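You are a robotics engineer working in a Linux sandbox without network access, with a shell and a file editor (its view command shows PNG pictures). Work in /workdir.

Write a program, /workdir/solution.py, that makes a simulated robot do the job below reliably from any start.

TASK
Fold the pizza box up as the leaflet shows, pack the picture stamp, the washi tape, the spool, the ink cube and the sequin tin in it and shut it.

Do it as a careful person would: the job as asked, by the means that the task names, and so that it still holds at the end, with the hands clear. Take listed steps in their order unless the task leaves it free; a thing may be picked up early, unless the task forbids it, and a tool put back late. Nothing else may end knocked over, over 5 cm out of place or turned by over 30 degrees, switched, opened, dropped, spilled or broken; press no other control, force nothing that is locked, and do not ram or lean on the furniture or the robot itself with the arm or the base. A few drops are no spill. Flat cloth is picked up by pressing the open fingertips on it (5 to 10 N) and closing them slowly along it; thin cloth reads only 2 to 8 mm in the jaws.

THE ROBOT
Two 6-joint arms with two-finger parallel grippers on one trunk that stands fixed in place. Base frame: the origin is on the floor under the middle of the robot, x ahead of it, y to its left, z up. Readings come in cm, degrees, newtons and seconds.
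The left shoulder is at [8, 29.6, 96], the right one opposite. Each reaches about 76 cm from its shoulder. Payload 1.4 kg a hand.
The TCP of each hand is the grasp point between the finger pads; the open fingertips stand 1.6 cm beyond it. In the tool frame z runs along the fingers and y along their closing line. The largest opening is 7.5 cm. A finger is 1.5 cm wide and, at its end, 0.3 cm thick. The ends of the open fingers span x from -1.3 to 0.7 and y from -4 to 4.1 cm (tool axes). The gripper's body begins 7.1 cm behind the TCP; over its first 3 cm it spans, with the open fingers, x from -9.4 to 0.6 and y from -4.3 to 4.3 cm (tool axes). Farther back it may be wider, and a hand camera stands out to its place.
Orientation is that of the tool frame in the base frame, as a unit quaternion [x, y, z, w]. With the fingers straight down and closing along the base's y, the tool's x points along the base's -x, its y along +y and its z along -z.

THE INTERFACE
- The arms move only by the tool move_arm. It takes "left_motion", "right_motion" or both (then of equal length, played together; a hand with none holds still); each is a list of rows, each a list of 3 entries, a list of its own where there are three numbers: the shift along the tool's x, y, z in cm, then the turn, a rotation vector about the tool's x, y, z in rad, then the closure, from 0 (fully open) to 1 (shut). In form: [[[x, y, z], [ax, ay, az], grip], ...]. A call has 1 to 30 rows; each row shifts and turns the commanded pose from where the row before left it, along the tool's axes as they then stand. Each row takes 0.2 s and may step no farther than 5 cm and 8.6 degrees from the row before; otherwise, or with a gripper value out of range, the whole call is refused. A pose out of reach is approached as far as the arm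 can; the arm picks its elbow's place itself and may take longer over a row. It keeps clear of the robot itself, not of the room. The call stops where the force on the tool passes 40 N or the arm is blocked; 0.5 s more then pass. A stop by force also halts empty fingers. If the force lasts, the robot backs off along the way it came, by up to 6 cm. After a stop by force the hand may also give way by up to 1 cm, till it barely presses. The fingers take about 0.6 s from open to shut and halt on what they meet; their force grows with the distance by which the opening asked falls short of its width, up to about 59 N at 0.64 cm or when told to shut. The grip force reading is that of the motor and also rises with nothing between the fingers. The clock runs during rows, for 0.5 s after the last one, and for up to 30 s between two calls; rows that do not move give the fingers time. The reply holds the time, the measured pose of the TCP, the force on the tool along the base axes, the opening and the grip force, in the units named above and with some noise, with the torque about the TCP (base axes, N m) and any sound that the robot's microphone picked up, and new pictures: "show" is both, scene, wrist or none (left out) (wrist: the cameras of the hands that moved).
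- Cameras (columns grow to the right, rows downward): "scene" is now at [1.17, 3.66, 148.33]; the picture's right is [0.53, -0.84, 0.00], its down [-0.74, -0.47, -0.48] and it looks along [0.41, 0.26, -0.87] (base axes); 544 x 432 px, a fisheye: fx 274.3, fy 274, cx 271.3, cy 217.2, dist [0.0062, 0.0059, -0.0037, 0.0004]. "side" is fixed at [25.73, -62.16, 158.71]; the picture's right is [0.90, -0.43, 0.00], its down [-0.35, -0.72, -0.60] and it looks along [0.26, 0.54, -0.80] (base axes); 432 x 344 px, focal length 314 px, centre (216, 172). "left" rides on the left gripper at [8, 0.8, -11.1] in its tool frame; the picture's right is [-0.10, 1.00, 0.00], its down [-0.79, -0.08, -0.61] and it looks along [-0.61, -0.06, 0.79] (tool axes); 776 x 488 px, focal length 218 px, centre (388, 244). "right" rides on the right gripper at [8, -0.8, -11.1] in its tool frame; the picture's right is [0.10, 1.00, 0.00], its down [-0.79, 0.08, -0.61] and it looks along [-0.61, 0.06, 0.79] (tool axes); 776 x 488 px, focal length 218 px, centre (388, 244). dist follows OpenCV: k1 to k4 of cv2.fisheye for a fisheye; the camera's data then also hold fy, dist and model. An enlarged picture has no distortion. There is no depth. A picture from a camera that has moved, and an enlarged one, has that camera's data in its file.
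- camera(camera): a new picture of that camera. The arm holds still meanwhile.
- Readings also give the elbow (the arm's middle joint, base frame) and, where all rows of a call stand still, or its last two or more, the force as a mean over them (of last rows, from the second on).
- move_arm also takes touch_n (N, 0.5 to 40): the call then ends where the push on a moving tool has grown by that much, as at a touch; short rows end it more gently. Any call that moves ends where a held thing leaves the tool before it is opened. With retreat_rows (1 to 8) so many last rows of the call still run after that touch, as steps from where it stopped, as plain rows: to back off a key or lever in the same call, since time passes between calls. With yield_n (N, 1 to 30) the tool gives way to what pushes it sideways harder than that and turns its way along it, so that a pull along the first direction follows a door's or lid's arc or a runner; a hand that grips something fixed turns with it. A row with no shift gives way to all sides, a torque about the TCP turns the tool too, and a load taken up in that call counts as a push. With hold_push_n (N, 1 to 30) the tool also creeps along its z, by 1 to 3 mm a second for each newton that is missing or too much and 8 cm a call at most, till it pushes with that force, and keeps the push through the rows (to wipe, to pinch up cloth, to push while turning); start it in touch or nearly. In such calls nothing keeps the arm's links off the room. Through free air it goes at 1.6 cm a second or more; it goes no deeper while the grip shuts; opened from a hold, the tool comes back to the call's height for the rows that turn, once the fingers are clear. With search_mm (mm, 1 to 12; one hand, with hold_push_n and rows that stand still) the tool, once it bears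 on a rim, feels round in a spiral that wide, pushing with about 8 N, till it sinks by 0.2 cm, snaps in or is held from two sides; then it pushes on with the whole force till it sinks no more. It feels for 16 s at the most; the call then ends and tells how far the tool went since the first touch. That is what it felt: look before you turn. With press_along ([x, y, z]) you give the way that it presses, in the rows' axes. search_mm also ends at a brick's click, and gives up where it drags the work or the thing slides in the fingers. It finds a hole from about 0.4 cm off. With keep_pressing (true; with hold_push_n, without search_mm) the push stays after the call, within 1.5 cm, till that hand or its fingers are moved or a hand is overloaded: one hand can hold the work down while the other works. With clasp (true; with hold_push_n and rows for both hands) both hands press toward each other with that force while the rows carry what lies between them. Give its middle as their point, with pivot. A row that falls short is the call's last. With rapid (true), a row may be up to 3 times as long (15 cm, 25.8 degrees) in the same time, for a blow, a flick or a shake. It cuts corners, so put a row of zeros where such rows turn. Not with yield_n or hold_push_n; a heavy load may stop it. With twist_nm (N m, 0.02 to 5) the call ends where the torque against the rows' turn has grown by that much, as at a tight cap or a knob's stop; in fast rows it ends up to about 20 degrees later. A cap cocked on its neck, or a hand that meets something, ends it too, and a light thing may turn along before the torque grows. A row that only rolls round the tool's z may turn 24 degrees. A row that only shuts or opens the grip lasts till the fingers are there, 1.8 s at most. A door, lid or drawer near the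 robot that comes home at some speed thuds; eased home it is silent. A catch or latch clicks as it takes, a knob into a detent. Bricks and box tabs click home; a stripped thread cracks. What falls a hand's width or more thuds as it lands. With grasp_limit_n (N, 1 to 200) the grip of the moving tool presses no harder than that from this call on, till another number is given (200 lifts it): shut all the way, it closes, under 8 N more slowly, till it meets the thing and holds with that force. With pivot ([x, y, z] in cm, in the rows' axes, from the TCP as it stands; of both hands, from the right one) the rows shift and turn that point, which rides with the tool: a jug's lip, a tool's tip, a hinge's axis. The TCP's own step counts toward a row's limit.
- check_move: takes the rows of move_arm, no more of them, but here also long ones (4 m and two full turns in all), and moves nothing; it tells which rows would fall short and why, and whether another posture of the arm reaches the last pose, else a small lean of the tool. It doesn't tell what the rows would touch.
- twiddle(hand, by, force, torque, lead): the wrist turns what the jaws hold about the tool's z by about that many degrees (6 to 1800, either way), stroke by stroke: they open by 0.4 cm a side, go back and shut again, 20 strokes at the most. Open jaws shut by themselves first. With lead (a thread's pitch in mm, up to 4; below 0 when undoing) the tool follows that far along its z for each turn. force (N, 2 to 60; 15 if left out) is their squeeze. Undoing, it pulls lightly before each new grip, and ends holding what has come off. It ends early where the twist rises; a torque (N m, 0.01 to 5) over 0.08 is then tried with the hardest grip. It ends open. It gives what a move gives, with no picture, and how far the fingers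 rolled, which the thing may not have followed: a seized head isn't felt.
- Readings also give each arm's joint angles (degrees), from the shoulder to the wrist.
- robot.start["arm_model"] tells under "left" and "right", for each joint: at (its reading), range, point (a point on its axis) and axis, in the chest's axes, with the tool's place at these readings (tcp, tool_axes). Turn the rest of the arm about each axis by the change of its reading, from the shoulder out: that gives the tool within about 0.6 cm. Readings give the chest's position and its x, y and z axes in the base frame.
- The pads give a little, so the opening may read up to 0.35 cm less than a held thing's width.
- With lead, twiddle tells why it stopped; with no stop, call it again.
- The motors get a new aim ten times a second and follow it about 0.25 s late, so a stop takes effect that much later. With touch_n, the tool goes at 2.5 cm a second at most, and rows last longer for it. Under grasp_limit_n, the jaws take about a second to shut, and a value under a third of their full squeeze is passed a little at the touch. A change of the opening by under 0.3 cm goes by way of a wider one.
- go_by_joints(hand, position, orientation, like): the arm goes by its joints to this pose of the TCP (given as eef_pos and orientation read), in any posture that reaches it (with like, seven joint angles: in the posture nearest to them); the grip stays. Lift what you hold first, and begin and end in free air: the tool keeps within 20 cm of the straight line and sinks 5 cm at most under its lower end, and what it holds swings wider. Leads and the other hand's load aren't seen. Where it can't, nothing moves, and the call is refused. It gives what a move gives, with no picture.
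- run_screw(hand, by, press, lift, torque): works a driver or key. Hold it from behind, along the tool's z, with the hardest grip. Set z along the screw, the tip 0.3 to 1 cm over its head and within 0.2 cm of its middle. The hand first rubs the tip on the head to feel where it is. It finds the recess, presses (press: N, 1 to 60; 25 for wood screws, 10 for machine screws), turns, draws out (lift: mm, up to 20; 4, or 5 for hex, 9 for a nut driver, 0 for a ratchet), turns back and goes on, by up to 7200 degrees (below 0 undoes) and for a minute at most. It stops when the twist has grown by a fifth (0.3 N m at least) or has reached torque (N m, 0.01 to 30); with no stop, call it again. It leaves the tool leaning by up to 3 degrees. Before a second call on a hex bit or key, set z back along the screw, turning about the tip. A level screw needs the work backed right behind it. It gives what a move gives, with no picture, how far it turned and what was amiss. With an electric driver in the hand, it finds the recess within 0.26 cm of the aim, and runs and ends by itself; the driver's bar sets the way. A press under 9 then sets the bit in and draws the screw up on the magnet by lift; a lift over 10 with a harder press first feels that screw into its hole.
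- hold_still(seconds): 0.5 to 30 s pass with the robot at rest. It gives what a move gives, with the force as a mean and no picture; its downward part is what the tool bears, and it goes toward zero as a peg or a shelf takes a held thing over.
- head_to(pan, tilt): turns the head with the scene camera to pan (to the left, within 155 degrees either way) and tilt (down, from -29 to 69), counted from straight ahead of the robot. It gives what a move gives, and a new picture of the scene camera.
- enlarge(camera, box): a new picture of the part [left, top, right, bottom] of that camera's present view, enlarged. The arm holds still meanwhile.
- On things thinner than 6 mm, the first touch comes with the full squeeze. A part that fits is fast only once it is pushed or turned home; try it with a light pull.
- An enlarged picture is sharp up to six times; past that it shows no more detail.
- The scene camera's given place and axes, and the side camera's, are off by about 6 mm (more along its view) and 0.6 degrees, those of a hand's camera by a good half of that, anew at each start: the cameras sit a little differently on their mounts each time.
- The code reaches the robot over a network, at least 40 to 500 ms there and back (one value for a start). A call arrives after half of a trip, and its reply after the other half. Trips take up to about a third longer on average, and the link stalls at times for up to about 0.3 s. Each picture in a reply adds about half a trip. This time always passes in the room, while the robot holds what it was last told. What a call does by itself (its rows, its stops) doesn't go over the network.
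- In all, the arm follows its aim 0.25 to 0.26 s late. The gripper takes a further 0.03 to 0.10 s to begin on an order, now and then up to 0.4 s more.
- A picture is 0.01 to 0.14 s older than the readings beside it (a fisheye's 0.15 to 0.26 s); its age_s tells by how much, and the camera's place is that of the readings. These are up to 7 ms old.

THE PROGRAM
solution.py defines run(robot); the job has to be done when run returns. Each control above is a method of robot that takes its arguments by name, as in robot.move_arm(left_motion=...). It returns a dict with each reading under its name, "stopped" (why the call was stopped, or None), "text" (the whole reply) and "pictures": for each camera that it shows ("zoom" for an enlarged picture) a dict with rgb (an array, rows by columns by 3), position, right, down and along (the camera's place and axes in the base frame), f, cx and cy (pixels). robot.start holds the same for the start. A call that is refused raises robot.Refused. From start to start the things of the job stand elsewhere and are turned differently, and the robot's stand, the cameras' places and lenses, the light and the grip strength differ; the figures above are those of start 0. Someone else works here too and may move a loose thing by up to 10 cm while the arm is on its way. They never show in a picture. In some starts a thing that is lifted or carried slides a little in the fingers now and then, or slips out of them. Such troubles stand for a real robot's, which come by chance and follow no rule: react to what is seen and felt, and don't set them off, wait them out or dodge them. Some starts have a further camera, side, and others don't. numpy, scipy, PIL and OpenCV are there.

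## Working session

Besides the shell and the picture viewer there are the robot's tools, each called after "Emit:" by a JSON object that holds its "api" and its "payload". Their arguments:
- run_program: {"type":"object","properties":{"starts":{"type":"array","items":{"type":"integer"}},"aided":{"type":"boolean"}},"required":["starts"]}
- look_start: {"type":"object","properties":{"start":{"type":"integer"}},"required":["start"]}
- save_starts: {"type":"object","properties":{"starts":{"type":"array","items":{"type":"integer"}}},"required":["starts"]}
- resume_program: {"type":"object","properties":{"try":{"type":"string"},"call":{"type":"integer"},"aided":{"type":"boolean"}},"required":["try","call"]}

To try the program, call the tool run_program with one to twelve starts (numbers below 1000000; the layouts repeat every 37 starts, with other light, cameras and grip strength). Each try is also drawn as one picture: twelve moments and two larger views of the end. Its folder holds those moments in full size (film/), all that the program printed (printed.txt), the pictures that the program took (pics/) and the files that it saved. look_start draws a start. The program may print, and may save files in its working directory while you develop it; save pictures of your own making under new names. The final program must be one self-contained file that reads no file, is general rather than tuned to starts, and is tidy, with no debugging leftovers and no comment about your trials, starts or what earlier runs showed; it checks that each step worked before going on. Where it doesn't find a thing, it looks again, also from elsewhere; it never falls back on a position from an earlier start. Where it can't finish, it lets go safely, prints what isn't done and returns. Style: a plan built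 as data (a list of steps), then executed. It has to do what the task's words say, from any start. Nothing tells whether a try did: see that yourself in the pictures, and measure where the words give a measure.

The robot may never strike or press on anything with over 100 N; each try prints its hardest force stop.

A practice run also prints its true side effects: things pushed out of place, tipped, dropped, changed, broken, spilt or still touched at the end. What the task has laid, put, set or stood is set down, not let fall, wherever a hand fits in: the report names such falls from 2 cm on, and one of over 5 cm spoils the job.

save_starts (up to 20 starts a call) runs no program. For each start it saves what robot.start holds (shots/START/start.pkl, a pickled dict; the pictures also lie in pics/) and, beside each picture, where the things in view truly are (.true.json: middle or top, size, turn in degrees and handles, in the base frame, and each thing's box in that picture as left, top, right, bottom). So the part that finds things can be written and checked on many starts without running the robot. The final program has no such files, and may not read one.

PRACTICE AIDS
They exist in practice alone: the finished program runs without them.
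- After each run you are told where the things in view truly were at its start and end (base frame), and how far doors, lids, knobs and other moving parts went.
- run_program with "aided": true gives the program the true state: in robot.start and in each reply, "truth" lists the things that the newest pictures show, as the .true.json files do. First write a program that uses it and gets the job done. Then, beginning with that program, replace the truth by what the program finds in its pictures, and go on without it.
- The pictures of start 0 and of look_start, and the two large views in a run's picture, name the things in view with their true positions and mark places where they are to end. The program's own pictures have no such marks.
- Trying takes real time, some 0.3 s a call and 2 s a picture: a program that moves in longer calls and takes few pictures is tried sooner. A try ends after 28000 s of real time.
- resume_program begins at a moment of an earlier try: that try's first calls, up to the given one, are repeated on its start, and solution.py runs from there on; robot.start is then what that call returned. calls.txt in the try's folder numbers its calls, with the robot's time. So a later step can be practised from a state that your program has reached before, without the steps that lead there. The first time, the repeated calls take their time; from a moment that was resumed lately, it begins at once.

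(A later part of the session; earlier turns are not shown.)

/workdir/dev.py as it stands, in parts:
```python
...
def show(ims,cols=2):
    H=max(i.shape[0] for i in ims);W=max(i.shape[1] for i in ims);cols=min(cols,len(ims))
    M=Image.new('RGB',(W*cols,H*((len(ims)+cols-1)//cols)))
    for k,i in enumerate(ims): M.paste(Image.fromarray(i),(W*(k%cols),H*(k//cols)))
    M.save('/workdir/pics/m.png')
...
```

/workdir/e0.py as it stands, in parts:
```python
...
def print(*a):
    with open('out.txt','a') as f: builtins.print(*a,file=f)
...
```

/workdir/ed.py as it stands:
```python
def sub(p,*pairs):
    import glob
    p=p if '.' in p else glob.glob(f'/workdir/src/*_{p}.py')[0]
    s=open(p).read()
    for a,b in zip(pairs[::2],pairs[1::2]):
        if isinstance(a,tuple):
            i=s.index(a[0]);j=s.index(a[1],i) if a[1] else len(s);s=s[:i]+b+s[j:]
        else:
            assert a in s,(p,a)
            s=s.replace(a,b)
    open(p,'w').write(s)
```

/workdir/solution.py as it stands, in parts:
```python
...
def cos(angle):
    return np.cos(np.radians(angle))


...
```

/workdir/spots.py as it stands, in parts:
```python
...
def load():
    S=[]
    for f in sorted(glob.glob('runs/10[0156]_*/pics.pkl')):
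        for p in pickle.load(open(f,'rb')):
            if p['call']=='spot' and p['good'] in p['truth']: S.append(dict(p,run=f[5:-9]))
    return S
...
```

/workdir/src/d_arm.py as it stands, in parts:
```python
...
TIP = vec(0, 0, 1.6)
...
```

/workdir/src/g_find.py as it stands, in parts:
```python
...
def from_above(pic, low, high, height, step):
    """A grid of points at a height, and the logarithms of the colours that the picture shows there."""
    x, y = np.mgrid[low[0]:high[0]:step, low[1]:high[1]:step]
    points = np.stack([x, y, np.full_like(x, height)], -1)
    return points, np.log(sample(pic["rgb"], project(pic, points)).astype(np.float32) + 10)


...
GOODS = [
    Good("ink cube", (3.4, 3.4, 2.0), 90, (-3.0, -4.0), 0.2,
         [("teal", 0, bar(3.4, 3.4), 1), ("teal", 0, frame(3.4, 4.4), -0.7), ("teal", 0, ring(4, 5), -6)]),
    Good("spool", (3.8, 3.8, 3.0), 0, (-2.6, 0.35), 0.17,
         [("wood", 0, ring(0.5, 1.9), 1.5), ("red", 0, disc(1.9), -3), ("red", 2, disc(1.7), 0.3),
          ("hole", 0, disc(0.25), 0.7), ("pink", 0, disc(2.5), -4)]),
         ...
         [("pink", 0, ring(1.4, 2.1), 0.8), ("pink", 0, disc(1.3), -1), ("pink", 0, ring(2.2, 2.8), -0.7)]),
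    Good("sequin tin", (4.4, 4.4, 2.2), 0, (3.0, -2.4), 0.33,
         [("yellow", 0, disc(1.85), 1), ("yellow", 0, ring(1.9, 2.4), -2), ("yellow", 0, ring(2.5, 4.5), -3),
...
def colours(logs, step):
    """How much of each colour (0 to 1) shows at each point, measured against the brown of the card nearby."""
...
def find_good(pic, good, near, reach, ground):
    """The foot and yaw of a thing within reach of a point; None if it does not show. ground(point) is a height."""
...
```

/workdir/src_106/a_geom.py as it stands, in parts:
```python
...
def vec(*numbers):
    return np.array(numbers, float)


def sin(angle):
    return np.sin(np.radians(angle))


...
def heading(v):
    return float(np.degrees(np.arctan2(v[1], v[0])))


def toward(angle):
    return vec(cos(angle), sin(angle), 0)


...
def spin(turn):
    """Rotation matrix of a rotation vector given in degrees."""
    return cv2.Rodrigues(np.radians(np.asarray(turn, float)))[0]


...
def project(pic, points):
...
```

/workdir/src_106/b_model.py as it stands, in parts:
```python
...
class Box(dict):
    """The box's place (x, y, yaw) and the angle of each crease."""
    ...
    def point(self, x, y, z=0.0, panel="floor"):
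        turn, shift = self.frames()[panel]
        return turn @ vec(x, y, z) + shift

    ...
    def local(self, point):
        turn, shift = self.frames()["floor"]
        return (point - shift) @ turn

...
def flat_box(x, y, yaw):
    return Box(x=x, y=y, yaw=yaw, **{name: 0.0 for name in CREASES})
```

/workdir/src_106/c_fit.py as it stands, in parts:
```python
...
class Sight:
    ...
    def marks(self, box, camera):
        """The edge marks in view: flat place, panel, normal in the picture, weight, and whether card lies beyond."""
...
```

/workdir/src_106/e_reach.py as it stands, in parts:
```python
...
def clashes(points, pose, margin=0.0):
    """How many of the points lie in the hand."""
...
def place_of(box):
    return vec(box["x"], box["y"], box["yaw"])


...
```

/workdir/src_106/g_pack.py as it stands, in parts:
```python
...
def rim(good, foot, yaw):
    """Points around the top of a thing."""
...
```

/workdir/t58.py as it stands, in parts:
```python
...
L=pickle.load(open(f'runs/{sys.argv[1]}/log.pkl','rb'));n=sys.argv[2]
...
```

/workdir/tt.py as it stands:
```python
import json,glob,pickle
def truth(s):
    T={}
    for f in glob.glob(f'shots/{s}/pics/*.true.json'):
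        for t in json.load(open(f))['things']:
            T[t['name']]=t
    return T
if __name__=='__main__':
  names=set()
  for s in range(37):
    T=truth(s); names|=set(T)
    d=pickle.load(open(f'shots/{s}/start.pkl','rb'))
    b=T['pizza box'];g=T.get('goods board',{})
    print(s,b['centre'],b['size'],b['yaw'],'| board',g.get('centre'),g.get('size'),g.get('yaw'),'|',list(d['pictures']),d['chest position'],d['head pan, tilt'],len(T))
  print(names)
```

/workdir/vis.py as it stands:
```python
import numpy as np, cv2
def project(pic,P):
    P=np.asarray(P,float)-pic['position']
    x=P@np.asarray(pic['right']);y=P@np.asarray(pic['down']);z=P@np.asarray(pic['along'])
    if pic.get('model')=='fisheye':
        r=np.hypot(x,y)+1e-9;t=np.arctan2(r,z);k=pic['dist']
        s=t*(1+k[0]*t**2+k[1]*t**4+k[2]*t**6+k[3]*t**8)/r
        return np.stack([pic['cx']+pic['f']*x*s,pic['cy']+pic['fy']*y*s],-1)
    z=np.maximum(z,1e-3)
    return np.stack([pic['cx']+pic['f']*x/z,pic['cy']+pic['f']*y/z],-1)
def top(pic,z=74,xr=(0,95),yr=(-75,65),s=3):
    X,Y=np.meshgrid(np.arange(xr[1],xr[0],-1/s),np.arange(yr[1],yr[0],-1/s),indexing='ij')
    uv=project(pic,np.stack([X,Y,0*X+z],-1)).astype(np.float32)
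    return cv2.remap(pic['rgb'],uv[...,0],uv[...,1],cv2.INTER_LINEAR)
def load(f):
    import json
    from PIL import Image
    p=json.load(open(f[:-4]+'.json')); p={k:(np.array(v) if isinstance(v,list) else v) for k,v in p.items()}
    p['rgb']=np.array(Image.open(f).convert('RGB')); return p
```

View /workdir/pics/m.png

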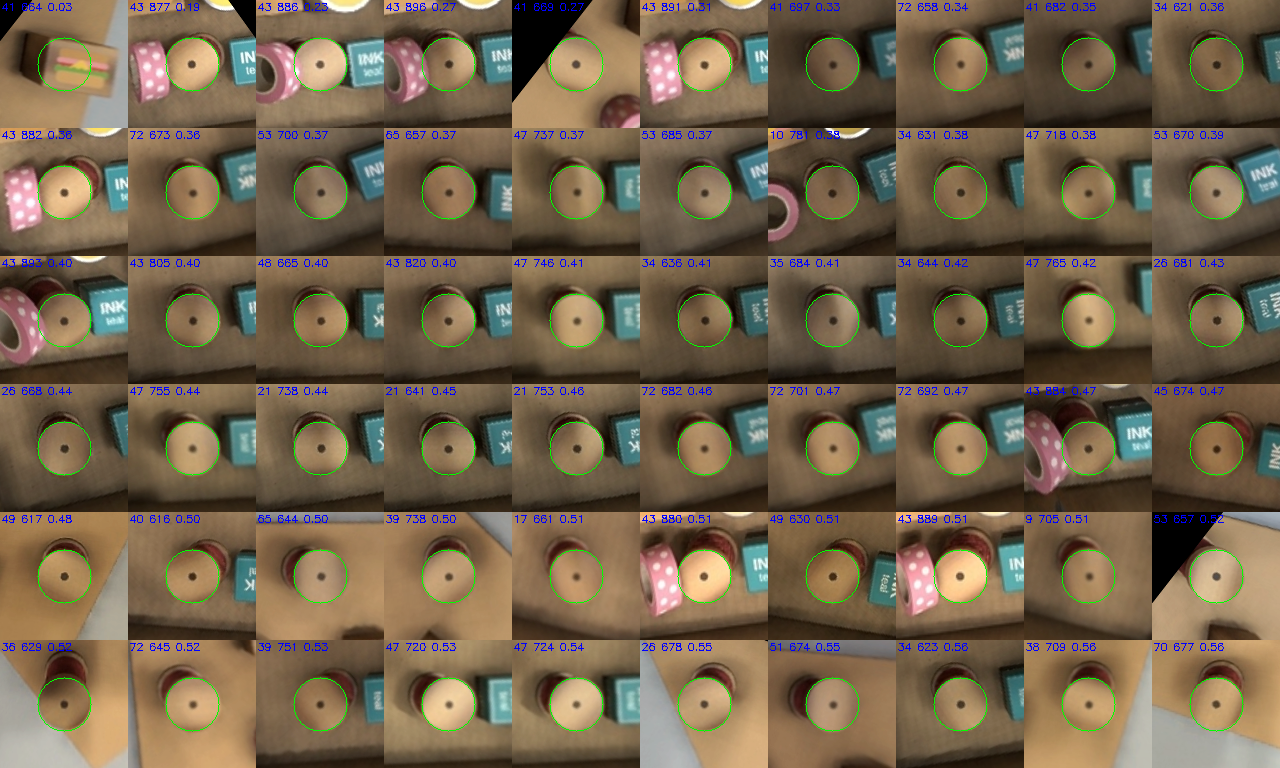

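```bash
cd /workdir && cat > t64.py <<'E'
from dev import *
import dev,spots,sys
from multiprocessing import Pool
cv2.setNumThreads(1)
g=GOODS[int(sys.argv[1])];gain=float(sys.argv[2])
S=[p for p in spots.load() if p['good']==g.name]
SC=[0];_b=dev.best_cover
def b(*a,**k):
    r=_b(*a,**k);SC[0]=r[0];return r
dev.best_cover=b
def one(i):
    p=S[i];c=np.array(p['truth'][g.name]['centre']);pic=dict(p['pic'],rgb=(cv2.imdecode(p['pic']['rgb'],1)*gain).clip(0,255).astype(np.uint8));z=c[2]-g.size[2]/2
    f=find_good(pic,g._replace(least=-1),c,2,lambda q:z);s=SC[0]
    at=f[0] if np.linalg.norm((f[0]-c)[:2])<3 else c
    pts,logs=from_above(pic,at-6,at+6,z+g.size[2],.07);im=(np.exp(logs)-10).clip(0,255).astype(np.uint8)
    col=np.median(im[75:95,75:95].reshape(-1,3),0)
    im=np.hstack([im[21:149,21:149],np.repeat(colours(logs,.07)[g.marks[0][0]][21:149,21:149,None]*255,3,2).astype(np.uint8)])
    cv2.putText(im,f"{p['run'][9:]} {p['n']} {s:.2f} {col.astype(int)}",(1,10),0,.35,(0,0,255))
    # false alarm: paint it out
    uv=project(pic,np.vstack([rim(g,vec(*at[:2],z),0),rim(g,vec(*at[:2],z-g.size[2]),0)]));m=np.zeros(pic['rgb'].shape[:2],np.uint8);cv2.fillConvexPoly(m,cv2.convexHull(uv.astype(np.int32)),1)
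    m=cv2.dilate(m,np.ones((9,9)));pic['rgb']=cv2.inpaint(pic['rgb'],m,3,cv2.INPAINT_TELEA)
    find_good(pic,g._replace(least=-1),p['near'],p['reach'],lambda q:z)
    return s,SC[0],im,(p['run'][9:],p['n'])
with Pool(2) as P: O=P.map(one,range(len(S)),8)
print('true',np.sort([o[0] for o in O])[:20].round(2));print('false',[(round(o[1],2),*o[3]) for o in sorted(O,key=lambda o:-o[1])[:8]])
O.sort(key=lambda o:o[0]);show([o[2] for o in O[:20]],5)
E
python3 t64.py 1 1; python3 t64.py 3 1.3
```

```text
true [0.02 0.19 0.23 0.27 0.27 0.32 0.32 0.34 0.35 0.35 0.36 0.36 0.37 0.37 0.37 0.37 0.37 0.38 0.38 0.39]
false [(0.37, '25', 1016), (0.1, '41', 667), (0.09, '43', 889), (0.08, '43', 880), (0.06, '217', 826), (0.06, '29', 55), (0.06, '43', 792), (0.06, '24', 657)]
true [0.   0.   0.   0.01 0.01 0.02 0.02 0.02 0.05 0.07 0.07 0.08 0.11 0.18 0.22 0.26 0.3  0.31 0.32 0.4 ]
false [(0.38, '217', 858), (0.35, '70', 694), (0.34, '21', 59), (0.34, '21', 59), (0.33, '72', 59), (0.33, '40', 640), (0.32, '43', 840), (0.31, '26', 59)]
```

View /workdir/pics/m.png

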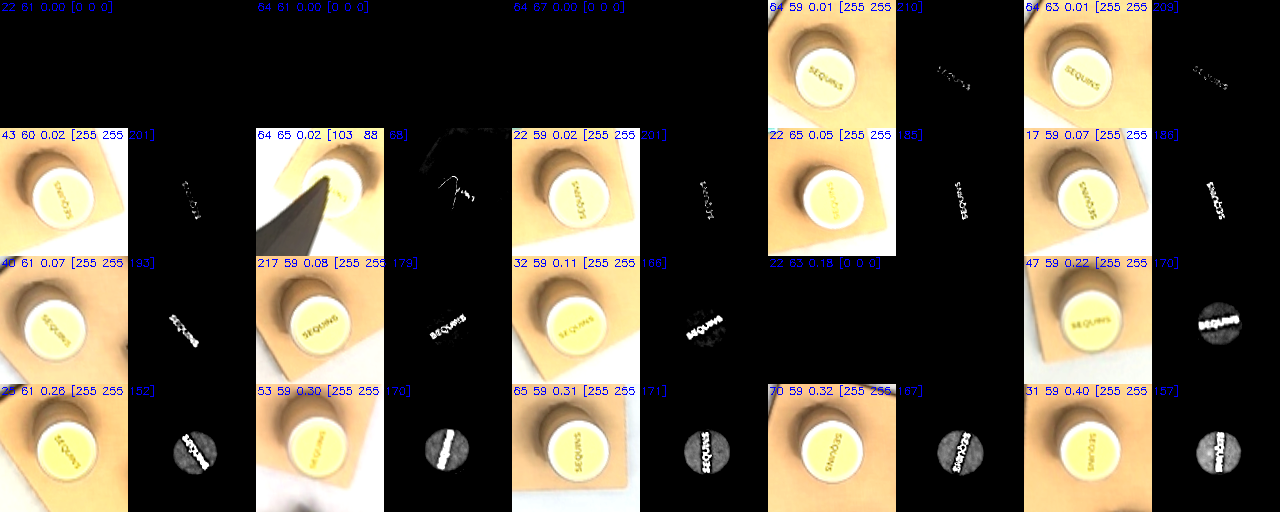

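```bash
cd /workdir && cat > p.py <<'E'
from ed import sub
sub('find','''[5 * (yellow - red) - 0.85, 10 * yellow - 0.6 + 2 * glare, 7 * red + 2.8, 4 * light + 1.6],''',
'''[5 * (yellow - red) - 0.85 + glare, 10 * yellow - 0.6 + 2.6 * glare, 7 * red + 2.8, 4 * light + 1.6],''',
'np.clip(10 * (logs[..., 1] - np.log(225)), 0, 1)','np.clip(14 * (logs[..., 1] - np.log(238)), 0, 1)',
'(-2.6, 0.35), 0.17,','(-2.6, 0.35), 0.14,')
E
python3 p.py; python3 t64.py 3 1.3; python3 t62.py tin 1,1.15,1.3,1.5 | sed 's/np.float64//g' | sed 's/wrong.*\]/wrong/';  python3 t64.py 3 1
```

```text
true [0.   0.   0.   0.21 0.21 0.22 0.24 0.27 0.41 0.46 0.54 0.59 0.71 0.71 0.74 0.74 0.74 0.74 0.75 0.75]
false [(0.68, '22', 803), (0.61, '70', 705), (0.58, '26', 721), (0.58, '17', 675), (0.55, '32', 59), (0.52, '53', 59), (0.51, '50', 60), (0.51, '31', 59)]
1.0 tin 184 score pct [0.72 0.75 0.78 0.81] miss 0 {} wrong 15
1.15 tin 184 score pct [0.71 0.75 0.8  0.85] miss 0 {} wrong 16
1.3 tin 184 score pct [0.66 0.75 0.82 0.87] miss 3 {'100_start22': 1, '106_start43': 1, '106_start64': 1} wrong 18
1.5 tin 184 score pct [0.42 0.55 0.8  0.87] miss 3 {'100_start9': 1, '105_start40': 2} wrong 34
true [0.   0.   0.   0.   0.53 0.7  0.73 0.73 0.73 0.73 0.73 0.74 0.75 0.75 0.75 0.75 0.75 0.76 0.76 0.76]
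false [(0.39, '64', 65), (0.39, '217', 858), (0.33, '40', 640), (0.29, '40', 635), (0.29, '27', 59), (0.28, '27', 59), (0.27, '64', 67), (0.25, '49', 647)]
```

View /workdir/pics/m.png

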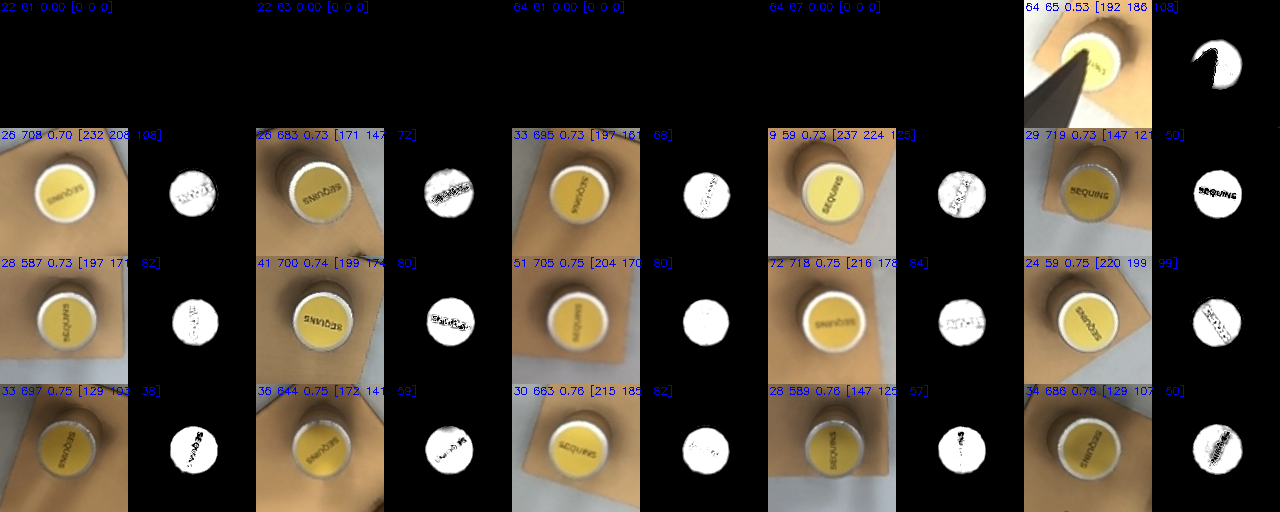

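```bash
cd /workdir && sed -i 's/(3.0, -2.4), 0.33,/(3.0, -2.4), 0.42,/' src/g_find.py; for g in 0 2; do for k in 1.25 1; do echo $g $k; python3 t64.py $g $k; done; done; cp pics/m.png pics/m2.png; for k in 1.25 1; do python3 t64.py 4 $k; done
```

```text
0 1.25
true [0.22 0.3  0.33 0.37 0.39 0.45 0.48 0.48 0.48 0.49 0.5  0.5  0.5  0.5  0.51 0.51 0.52 0.52 0.52 0.52]
false [(0.25, '48', 627), (0.24, '48', 635), (0.2, '16', 770), (0.11, '201', 742), (0.02, '70', 644), (0.02, '42', 600), (0.01, '42', 602), (0.01, '49', 604)]
0 1
true [0.2  0.3  0.3  0.34 0.36 0.44 0.44 0.45 0.45 0.46 0.46 0.47 0.47 0.47 0.49 0.49 0.49 0.49 0.5  0.5 ]
false [(0.22, '48', 635), (0.18, '48', 627), (0.18, '16', 770), (0.12, '201', 742), (0.02, '70', 644), (0.02, '42', 600), (0.01, '42', 602), (0.01, '49', 604)]
2 1.25
true [0.   0.02 0.08 0.08 0.09 0.1  0.1  0.1  0.11 0.11 0.12 0.12 0.12 0.13 0.13 0.14 0.14 0.14 0.15 0.15]
false [(0.53, '34', 650), (0.53, '34', 656), (0.53, '34', 663), (0.45, '34', 652), (0.29, '34', 678), (0.29, '43', 835), (0.27, '43', 906), (0.25, '26', 823)]
2 1
true [0.   0.16 0.25 0.26 0.26 0.28 0.28 0.29 0.29 0.29 0.29 0.29 0.3  0.31 0.31 0.31 0.31 0.31 0.31 0.31]
false [(0.53, '34', 650), (0.53, '34', 656), (0.52, '34', 663), (0.45, '34', 652), (0.29, '34', 678), (0.28, '26', 823), (0.2, '26', 827), (0.2, '26', 831)]
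true [0.2  0.21 0.22 0.22 0.22 0.23 0.23 0.23 0.23 0.24 0.24 0.24 0.24 0.24 0.25 0.25 0.25 0.25 0.26 0.26]
false [(0.24, '25', 1048), (0.23, '9', 740), (0.21, '43', 874), (0.21, '10', 765), (0.19, '22', 818), (0.19, '38', 741), (0.19, '16', 836), (0.19, '26', 710)]
true [0.25 0.27 0.33 0.35 0.36 0.36 0.36 0.38 0.38 0.39 0.47 0.48 0.48 0.49 0.49 0.5  0.5  0.5  0.51 0.51]
false [(0.25, '25', 1048), (0.19, '43', 874), (0.18, '22', 818), (0.18, '38', 741), (0.17, '10', 765), (0.17, '43', 863), (0.16, '17', 688), (0.16, '9', 751)]
```

View /workdir/pics/m2.png

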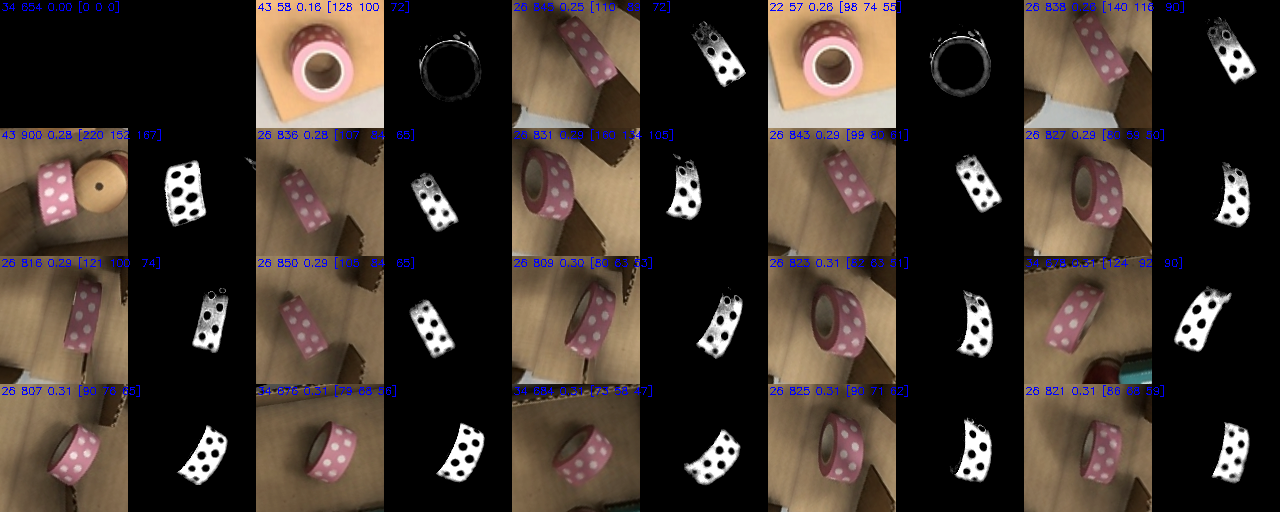

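```bash
cd /workdir && cat > p.py <<'E'
from ed import sub
sub('find','''    glare = np.clip(14 * (logs[..., 1] - np.log(238)), 0, 1)
''','''    bright, glare, _ = np.moveaxis(np.clip(14 * (logs - np.log(238)), 0, 1), -1, 0)
''','"pink": [7 * red, -7','"pink": [7 * red + 1.2 * bright, -7',
'"salmon": [7 * red, -7','"salmon": [7 * red + 0.7 * bright, -7')
E
python3 p.py;  for g in 2 4; do for k in 1.25 1; do echo $g $k; python3 t64.py $g $k; done; done
cat > t65.py <<'E'
import pickle,glob,numpy as np
for R in sorted(glob.glob('runs/10[0156]_*')):
    E=[(d['n'],'L',{t['name']:t for t in d['truth']}) for d in pickle.load(open(R+'/data.pkl','rb'))]+[(p['n'],p.get('good','')[:5],p['truth']) for p in pickle.load(open(R+'/pics.pkl','rb')) if p['call']=='spot']
    E.sort(key=lambda e:e[0])
    for g in ('washi tape','spool','ink cube','sequin tin','picture stamp'):
        W=[(n,k,T[g]['centre'],T[g].get('tilt')) for n,k,T in E if g in T]
        i=[i for i,w in enumerate(W) if w[3] and w[3]>40]
        if i: print(R,g,W[max(0,i[0]-3):i[0]+2],W[-1])
E
python3 t65.py
```

```text
2 1.25
true [0.   0.24 0.26 0.28 0.28 0.28 0.29 0.29 0.29 0.29 0.3  0.31 0.31 0.32 0.32 0.32 0.32 0.33 0.33 0.33]
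false [(0.53, '34', 650), (0.53, '34', 656), (0.53, '34', 663), (0.46, '34', 652), (0.3, '43', 900), (0.29, '34', 678), (0.28, '64', 57), (0.28, '53', 702)]
2 1
true [0.   0.25 0.26 0.28 0.29 0.29 0.29 0.29 0.29 0.29 0.3  0.31 0.31 0.31 0.31 0.31 0.31 0.31 0.32 0.32]
false [(0.53, '34', 650), (0.53, '34', 656), (0.52, '34', 663), (0.45, '34', 652), (0.31, '43', 900), (0.29, '34', 678), (0.28, '26', 823), (0.2, '26', 827)]
4 1.25
true [0.25 0.25 0.25 0.26 0.26 0.26 0.27 0.27 0.28 0.28 0.28 0.29 0.3  0.3  0.31 0.31 0.33 0.33 0.33 0.34]
false [(0.24, '50', 62), (0.24, '25', 1048), (0.23, '9', 740), (0.21, '10', 765), (0.2, '22', 818), (0.2, '43', 874), (0.19, '38', 741), (0.19, '16', 836)]
4 1
true [0.41 0.47 0.48 0.5  0.5  0.51 0.51 0.51 0.51 0.52 0.52 0.52 0.52 0.53 0.53 0.53 0.53 0.53 0.53 0.53]
false [(0.25, '25', 1048), (0.19, '43', 874), (0.18, '22', 818), (0.18, '38', 741), (0.17, '10', 765), (0.17, '43', 863), (0.16, '17', 688), (0.16, '9', 751)]
runs/100_start21 washi tape [(644, 'washi', [56.2, 9.7, 75.7], 0), (646, 'washi', [56.2, 9.7, 75.7], 0), (651, 'L', [39.7, -19.0, 83.4], 12), (656, 'L', [39.9, -19.6, 76.3], 42), (657, 'washi', [39.9, -19.6, 76.3], 42)] (759, 'L', [39.6, -18.0, 75.2], 0)
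runs/100_start26 washi tape [(794, 'washi', [42.7, -13.1, 75.2], 0), (797, 'washi', [42.7, -13.1, 75.2], 0), (802, 'L', [42.4, -12.3, 82.9], 23), (804, 'L', [38.7, -12.3, 76.5], 91), (807, 'washi', [38.7, -12.3, 76.5], 91)] (850, 'washi', [39.5, -14.5, 76.4], 91)
runs/100_start34 washi tape [(660, 'washi', [37.8, 19.8, 75.7], 0), (663, 'washi', [37.8, 19.8, 75.7], 0), (669, 'L', [35.4, -21.8, 84.2], 13), (675, 'L', [28.2, -19.3, 76.4], 90), (676, 'washi', [28.2, -19.3, 76.4], 90)] (699, 'sequi', [29.7, -21.7, 76.4], 90)
runs/101_start21 washi tape [(755, 'washi', [56.2, 9.6, 75.7], 0), (757, 'washi', [56.2, 9.6, 75.7], 0), (762, 'L', [41.0, -17.5, 83.0], 12), (767, 'L', [41.3, -17.9, 76.3], 43), (768, 'washi', [41.3, -17.9, 76.3], 43)] (849, 'L', [41.1, -16.0, 75.4], 6)
runs/106_start43 washi tape [(822, 'washi', [51.8, 14.0, 75.7], 0), (824, 'washi', [51.8, 14.0, 75.7], 0), (829, 'L', [43.6, -24.6, 83.6], 7), (834, 'L', [43.6, -24.8, 76.5], 57), (835, 'washi', [43.6, -24.8, 76.5], 57)] (966, 'L', [44.2, -17.3, 76.5], 55)
```

```bash
cd /workdir && cat t58.py; cat > t66.py <<'E'
from dev import *
I=[]
for R,ns in (('100_start21',(651,656)),('101_start21',(762,767)),('106_start43',(829,834)),('100_start34',(669,675))):
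    D=pickle.load(open(f'runs/{R}/data.pkl','rb'));L=pickle.load(open(f'runs/{R}/log.pkl','rb'));c=[]
    for d in D:
        if d['n'] in ns:
            pic=dict(d['pic'],rgb=cv2.imdecode(d['pic']['rgb'],1));I.append(cv2.resize(pic['rgb'][90:330,238:538],None,fx=1.2,fy=1.2));c.append(d['call']);a=d['arm']
            T={t['name']:t for t in d['truth']};b=T['pizza box'];B=flat_box(*b['centre'][:2],b['yaw'])
            print(R,a,{k:B.local(np.array(T[k]['centre'])).round(1) for k in('washi tape','spool') if k in T},np.round(place_of(Box(d['box'])),1),place_of(B))
    for r,cm in L[c[0]:c[1]]:
        Rm=Rotation.from_quat(r[a+'_orientation']).as_matrix();tip=r[a+'_eef_pos']+Rm@TIP
        print('   ',r['clock'],tip.round(1),(tip-cm[a][0]).round(1),r[a+'_width'],round(cm[a][2],1),r[a+'_contact_force'],r['stopped'],r.get('heard'),(Rm.T@B.point(0,0,0)*0+ (spin(Z*B['yaw']).T@Rm[:,1])).round(2))
show(I,4)
E
python3 t66.py
```

```text
from dev import *
import sys
np.set_printoptions(precision=1,suppress=True,linewidth=200)
L=pickle.load(open(f'runs/{sys.argv[1]}/log.pkl','rb'));n=sys.argv[2]
for i in range(int(sys.argv[3]),int(sys.argv[4])):
    r,c=L[i];T=Rotation.from_quat(r[n+'_orientation']).as_matrix();tip=r[n+'_eef_pos']+T@TIP
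    print(i+1,round(r['clock'],1),tip,c[n][0],np.array(r[n+'_contact_force']).round(),np.array(r[n+'_joint angles'])[JOINTS].round(),r[n+'_width'],(r['stopped'] or '')[:22])
100_start21 right {'washi tape': array([-3.1,  4.6,  9.4]), 'spool': array([-2.7,  1.3,  1.8])} [ 35.3 -16.4 187.8] [  35.8  -15.  -170. ]
100_start21 right {'washi tape': array([-3.2,  5.2,  2.3]), 'spool': array([-2.6,  1.3,  1.8])} [ 35.3 -16.4 187.8] [  35.8  -15.  -170. ]
    1277.8 [ 39.7 -19.2  82.3] [0.1 0.2 0.2] 4.09 0 [1.0, 0.6, 2.0] None None [-1.   -0.05  0.05]
    1280.8 [ 39.9 -19.4  75.6] [ 0.2 -0.   0.6] 4.04 0 [-2.5, -1.0, 10.8] None None [-1.   -0.05  0.04]
    1284.1 [ 39.8 -19.4  83.1] [0.2 0.  0.1] 5.11 5.1 [-4.3, -1.5, -0.9] None None [-1.   -0.05  0.04]
    1288.2 [ 40.  -19.6  86.4] [0.2 0.2 0.1] 7.46 7.5 [-4.4, -0.3, -0.3] None None [ 0.16 -0.99 -0.01]
101_start21 right {'washi tape': array([-2.9,  4.7,  9. ]), 'spool': array([-2.8,  1.4,  1.8])} [ 36.8 -14.9 189. ] [  37.2  -13.5 -168. ]
101_start21 right {'washi tape': array([-3.1,  5.2,  2.3]), 'spool': array([-2.7,  1.3,  1.8])} [ 36.8 -14.9 189.1] [  37.2  -13.5 -168. ]
    1439.1 [ 41.  -17.4  82. ] [-0.1  0.1 -0.1] 4.08 0 [-1.0, 0.7, 0.4] None None [-1.   -0.04  0.03]
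    1441.9 [ 41.3 -17.7  75.6] [ 0.1 -0.3  0.6] 4.04 0 [-2.2, -0.1, 14.0] None None [-1.   -0.03  0.04]
    1445.3 [ 41.1 -17.5  83. ] [-0.  -0.1 -0.1] 5.06 5.1 [0.4, 0.1, -2.5] None None [-1.   -0.04  0.04]
    1449.3 [ 41.4 -17.7  86.3] [ 0.1  0.  -0.1] 7.51 7.5 [-3.7, -1.4, -0.7] None None [ 0.16 -0.99 -0.02]
106_start43 right {'washi tape': array([-2.8,  4.2,  9.6]), 'spool': array([-2.6,  1.2,  1.8])} [ 39.3 -21.2 187.8] [  40.2  -20.9 -171. ]
106_start43 right {'washi tape': array([-2.7,  4.4,  2.5]), 'spool': array([-2.6,  0.9,  1.8])} [ 39.4 -21.3 187.8] [  40.2  -20.9 -171. ]
    1721.1 [ 43.7 -25.3  82.2] [-0.1 -0.1  0.1] 4.12 0 [0.0, -0.5, 0.3] None None [-1.   -0.02  0.04]
    1724.2 [ 43.8 -25.6  75.6] [-0.1 -0.4  0.4] 4.03 0 [-3.0, -0.4, 9.2] None None [-1.   -0.02  0.02]
    1727.9 [ 43.9 -25.3  83.2] [ 0.1  0.  -0. ] 5.09 5.1 [4.4, 2.2, -2.9] None None [-1.   -0.01  0.03]
    1732.2 [ 43.9 -25.5  86.4] [0.1 0.  0.1] 7.5 7.5 [-3.5, 0.5, -0.4] None None [-0.02 -1.   -0.02]
100_start34 right {'washi tape': array([-3. ,  3.5, 10.2]), 'spool': array([-2.5,  1. ,  1.8])} [ 33.3 -18.6 188.5] [  31.9  -18.8 -172. ]
100_start34 right {'washi tape': array([ 3.7, -0.1,  2.4]), 'spool': array([-3.1, -0.3,  1.8])} [ 33.3 -18.6 188.7] [  31.9  -18.8 -171. ]
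    1329.3 [ 35.4 -24.7  82.5] [-0.1 -0.2  0.2] 3.86 0 [-0.5, -0.1, 0.2] None None [-1.    0.   -0.06]
    1332.1 [ 35.4 -24.7  75.8] [-0.1 -0.2  0.5] 2.69 0 [3.7, 1.4, -3.7] stopped in row 11 (right hand): the held thing left the tool; the commanded pose is now the measured one None [-1.   -0.   -0.07]
    1333.3 [ 35.5 -24.5  75.4] [0.1 0.  0.1] 0.79 0.0 [-4.1, -3.0, 1.3] None None [-1.    0.   -0.07]
    1336.7 [ 35.5 -24.5  83.3] [-0.   0.  -0.1] 4.8 4.9 [0.2, -0.3, -1.6] None None [-1.    0.   -0.07]
    1340.8 [ 35.6 -24.4  86.4] [ 0.1  0.  -0.1] 7.48 7.5 [-3.1, 0.5, -0.9] None None [ 0.05 -1.   -0.01]
```

View /workdir/pics/m.png

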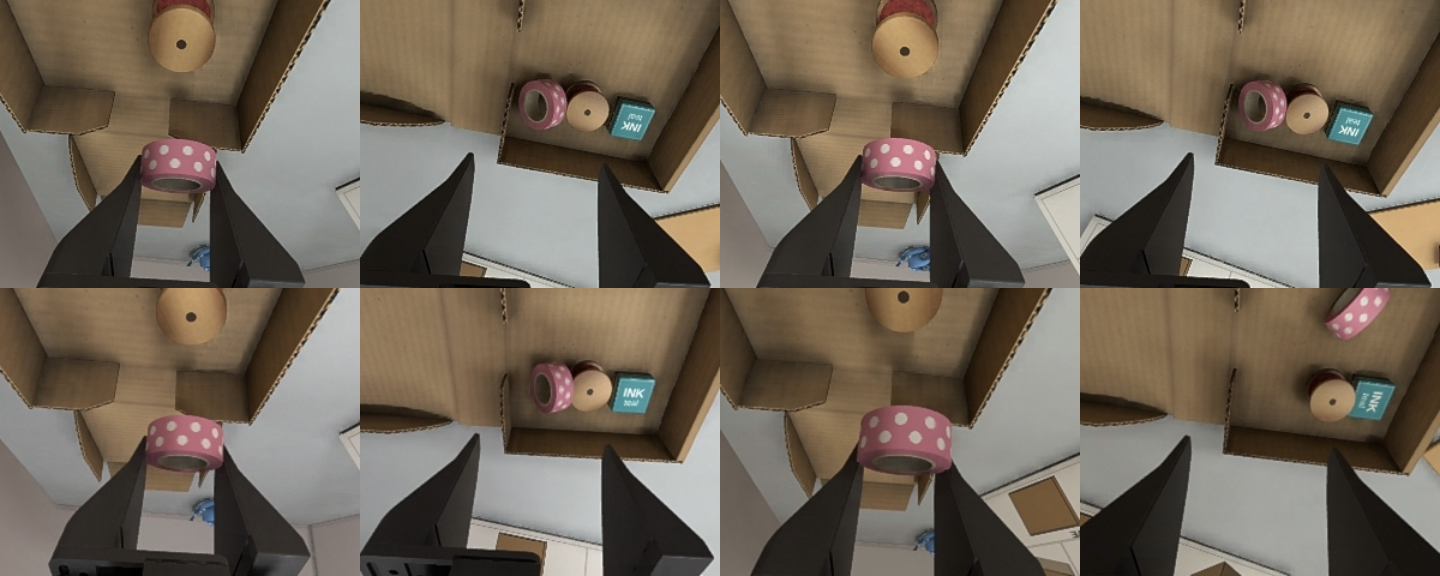

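```bash
cd /workdir && cat > t67.py <<'E'
from dev import *
import collections
A=collections.defaultdict(list);H=collections.defaultdict(list)
for R in sorted(glob.glob('runs/10[0156]_*')):
    D=pickle.load(open(R+'/data.pkl','rb'));row=[]
    for g in GOODS:
        held=None
        for d in D:
            T={t['name']:t for t in d['truth']}
            if g.name not in T or 'pizza box' not in T: continue
            b=T['pizza box'];B=flat_box(*b['centre'][:2],b['yaw']);c=np.array(T[g.name]['centre'])
            if c[2]>79: held=d,B.local(c)
            elif held:
                d0,c0=held;E=Box(d0['box']);t=spin(Z*-E['yaw'])@spin(d0['error'][3:])@d0['turn'];tip=E.local(d0['tip']+d0['error'][:3])
                yaw=round(heading(-t[:,0])/30)*30%360;lean=np.degrees(np.arccos(-t[2,2]));foot=tip-toward(yaw)*(sin(lean)-.5)
                A[g.name,yaw].append([*(B.local(c)[:2]-g.slot),lean,(c0-foot)@toward(yaw),(B.local(c)-c0)@toward(yaw)]);break
for k in sorted(A): print(k,len(A[k]),np.median(A[k],0),np.std(A[k],0),np.sort(np.array(A[k])[:,1]).round(1)[[0,-1]])
E
python3 t67.py
```

```text
('ink cube', 90) 24 [-0.09  0.35 18.24  0.41  0.03] [0.12 0.27 5.82 0.27 0.2 ] [-0.3  0.8]
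('ink cube', 180) 1 [-0.43  0.17 25.59  0.4   0.47] [0. 0. 0. 0. 0.] [0.2 0.2]
('ink cube', 270) 18 [ 0.01  0.44 17.52 -0.28  0.04] [0.14 0.55 6.44 0.48 0.28] [-1.1  1. ]
('picture stamp', 90) 34 [ 0.03 -0.04 25.78 -0.05 -0.14] [0.14 0.3  4.96 0.22 0.19] [-0.5  0.8]
('picture stamp', 270) 7 [ 0.03  0.12 25.65 -0.17  0.06] [0.07 0.46 3.96 0.29 0.09] [-0.3  1.1]
('sequin tin', 90) 26 [-0.04  0.14 18.19  0.23  0.1 ] [0.16 0.27 3.7  0.22 0.18] [-0.7  0.6]
('sequin tin', 120) 4 [-0.07  0.14 18.41  0.19  0.02] [0.17 0.15 0.35 0.2  0.16] [-0.2  0.2]
('sequin tin', 150) 2 [-0.27  0.23 21.92  0.29  0.4 ] [0.06 0.14 3.59 0.07 0.34] [0.1 0.4]
('sequin tin', 180) 1 [ 0.38 -0.   25.58 -0.36  0.42] [0. 0. 0. 0. 0.] [-0. -0.]
('sequin tin', 240) 1 [ 0.57  0.01  5.04 -0.57  0.39] [0. 0. 0. 0. 0.] [0. 0.]
('sequin tin', 270) 4 [ 0.01  0.21 17.66 -0.13  0.22] [0.24 0.19 0.2  0.22 0.11] [0.  0.5]
('sequin tin', 300) 5 [ 0.09 -0.03 31.99  0.1   0.2 ] [0.16 0.26 0.19 0.24 0.3 ] [-0.6  0.2]
('spool', 90) 23 [-0.08  0.37 25.79  0.03 -0.14] [0.13 0.44 4.93 0.29 0.22] [-0.5  1.2]
('spool', 150) 1 [-0.03  0.38 25.89  0.09  0.36] [0. 0. 0. 0. 0.] [0.4 0.4]
('spool', 240) 1 [ 0.06  0.54 17.66 -0.58 -0.07] [0. 0. 0. 0. 0.] [0.5 0.5]
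('spool', 270) 16 [-0.1   0.93 21.33 -0.31  0.08] [0.18 0.67 5.22 0.37 0.14] [-0.4  2. ]
('spool', 300) 2 [ 0.1  -0.31 22.27  0.32  0.25] [0.   0.03 4.05 0.02 0.25] [-0.3 -0.3]
('washi tape', 90) 24 [-0.19  0.15 31.73 -0.12  0.12] [1.36 1.15 4.29 0.58 0.77] [-5.2  0.6]
('washi tape', 120) 7 [-0.15  0.27 25.64  0.16 -0.1 ] [ 1.71 13.73  3.94  0.16 11.12] [-38.9   0.7]
('washi tape', 270) 12 [-0.03  0.47 17.69 -0.17  0.11] [1.76 0.29 3.06 0.25 0.26] [0.1 1.2]
```

```bash
cd /workdir && cat > p.py <<'E'
from ed import sub
sub('find','(-3.0, -4.0)','(-3.0, -4.25)','(-2.6, 0.35)','(-2.6, 0.05)','(-2.9, 5.1)','(-2.9, 5.15)')
sub('pack','''            if not any(clashes(points, pose) for pose in poses):
''','''            hits = max(clashes(points, pose) for pose in poses)
            if hits <= self.job.room.slack / 2:
''','3 * abs(cos(key[0])), None','3 * abs(cos(key[0])) + 2 * hits, None')
E
python3 p.py; grep -n "def clashes" -A14 src/e_reach.py; sh mk.sh; python3 sim.py 8 14 10 23 | cut -c1-200; python3 sim.py smoke | tail -3; cat src/[a-w]_*.py > solution.py; python3 -m pyflakes solution.py
```

```text
21:def clashes(points, pose, margin=0.0):
22-    """How many of the points lie in the hand."""
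23-    tip, turn, width = pose
24-    x, y, z = ((points - tip) @ turn).T
25-    y, h = abs(y), -z
26-    beyond_pad = y - width / 2
27-    finger = [h, 8.7 - h, x + 0.9 + 0.87 * h, 0.9 - x, beyond_pad, 0.6 + 0.27 * h - beyond_pad]
28-    palm = [h - 8, 21 - h, x + 10, 1.5 - x, 5.2 - y]
29-    camera = [h - 11.3, 17 - h, x, 10.7 - x, 3.5 - y]
30-    return int(np.any([np.min(part, 0) > -margin for part in (finger, palm, camera)], 0).sum())
31-
32-
33-def raised_edges(box, *but):
34-    points = box.carry(MARK_AT, MARK_PANEL)
35-    return points[(points[:, 2] > TABLE + 1) & ~np.isin(MARK_PANEL, [NAMES.index(name) for name in but])]
08:00:26
14 cpu 50 clock 1426 bad 0 ||rc||rc||||||||
8 cpu 50 clock 1382 bad 0 ||lc|||rc|||||||
10 cpu 47 clock 1488 bad 0 rp||rcrc||rc|rc||rc|||||
23 cpu 65 clock 1431 bad 0 rp||rc|||rc||rc|||rc||
 spot 41 sequin tin [37.8 36.2 74.8] [0.7 0.5]
 spot 43 picture stamp [36.9 26.9 74.8] [0.7 0.4]
 L0 c44/0 t0 r m0.9 x 44 y -10 yaw 153
python3.13: No module named pyflakes
```

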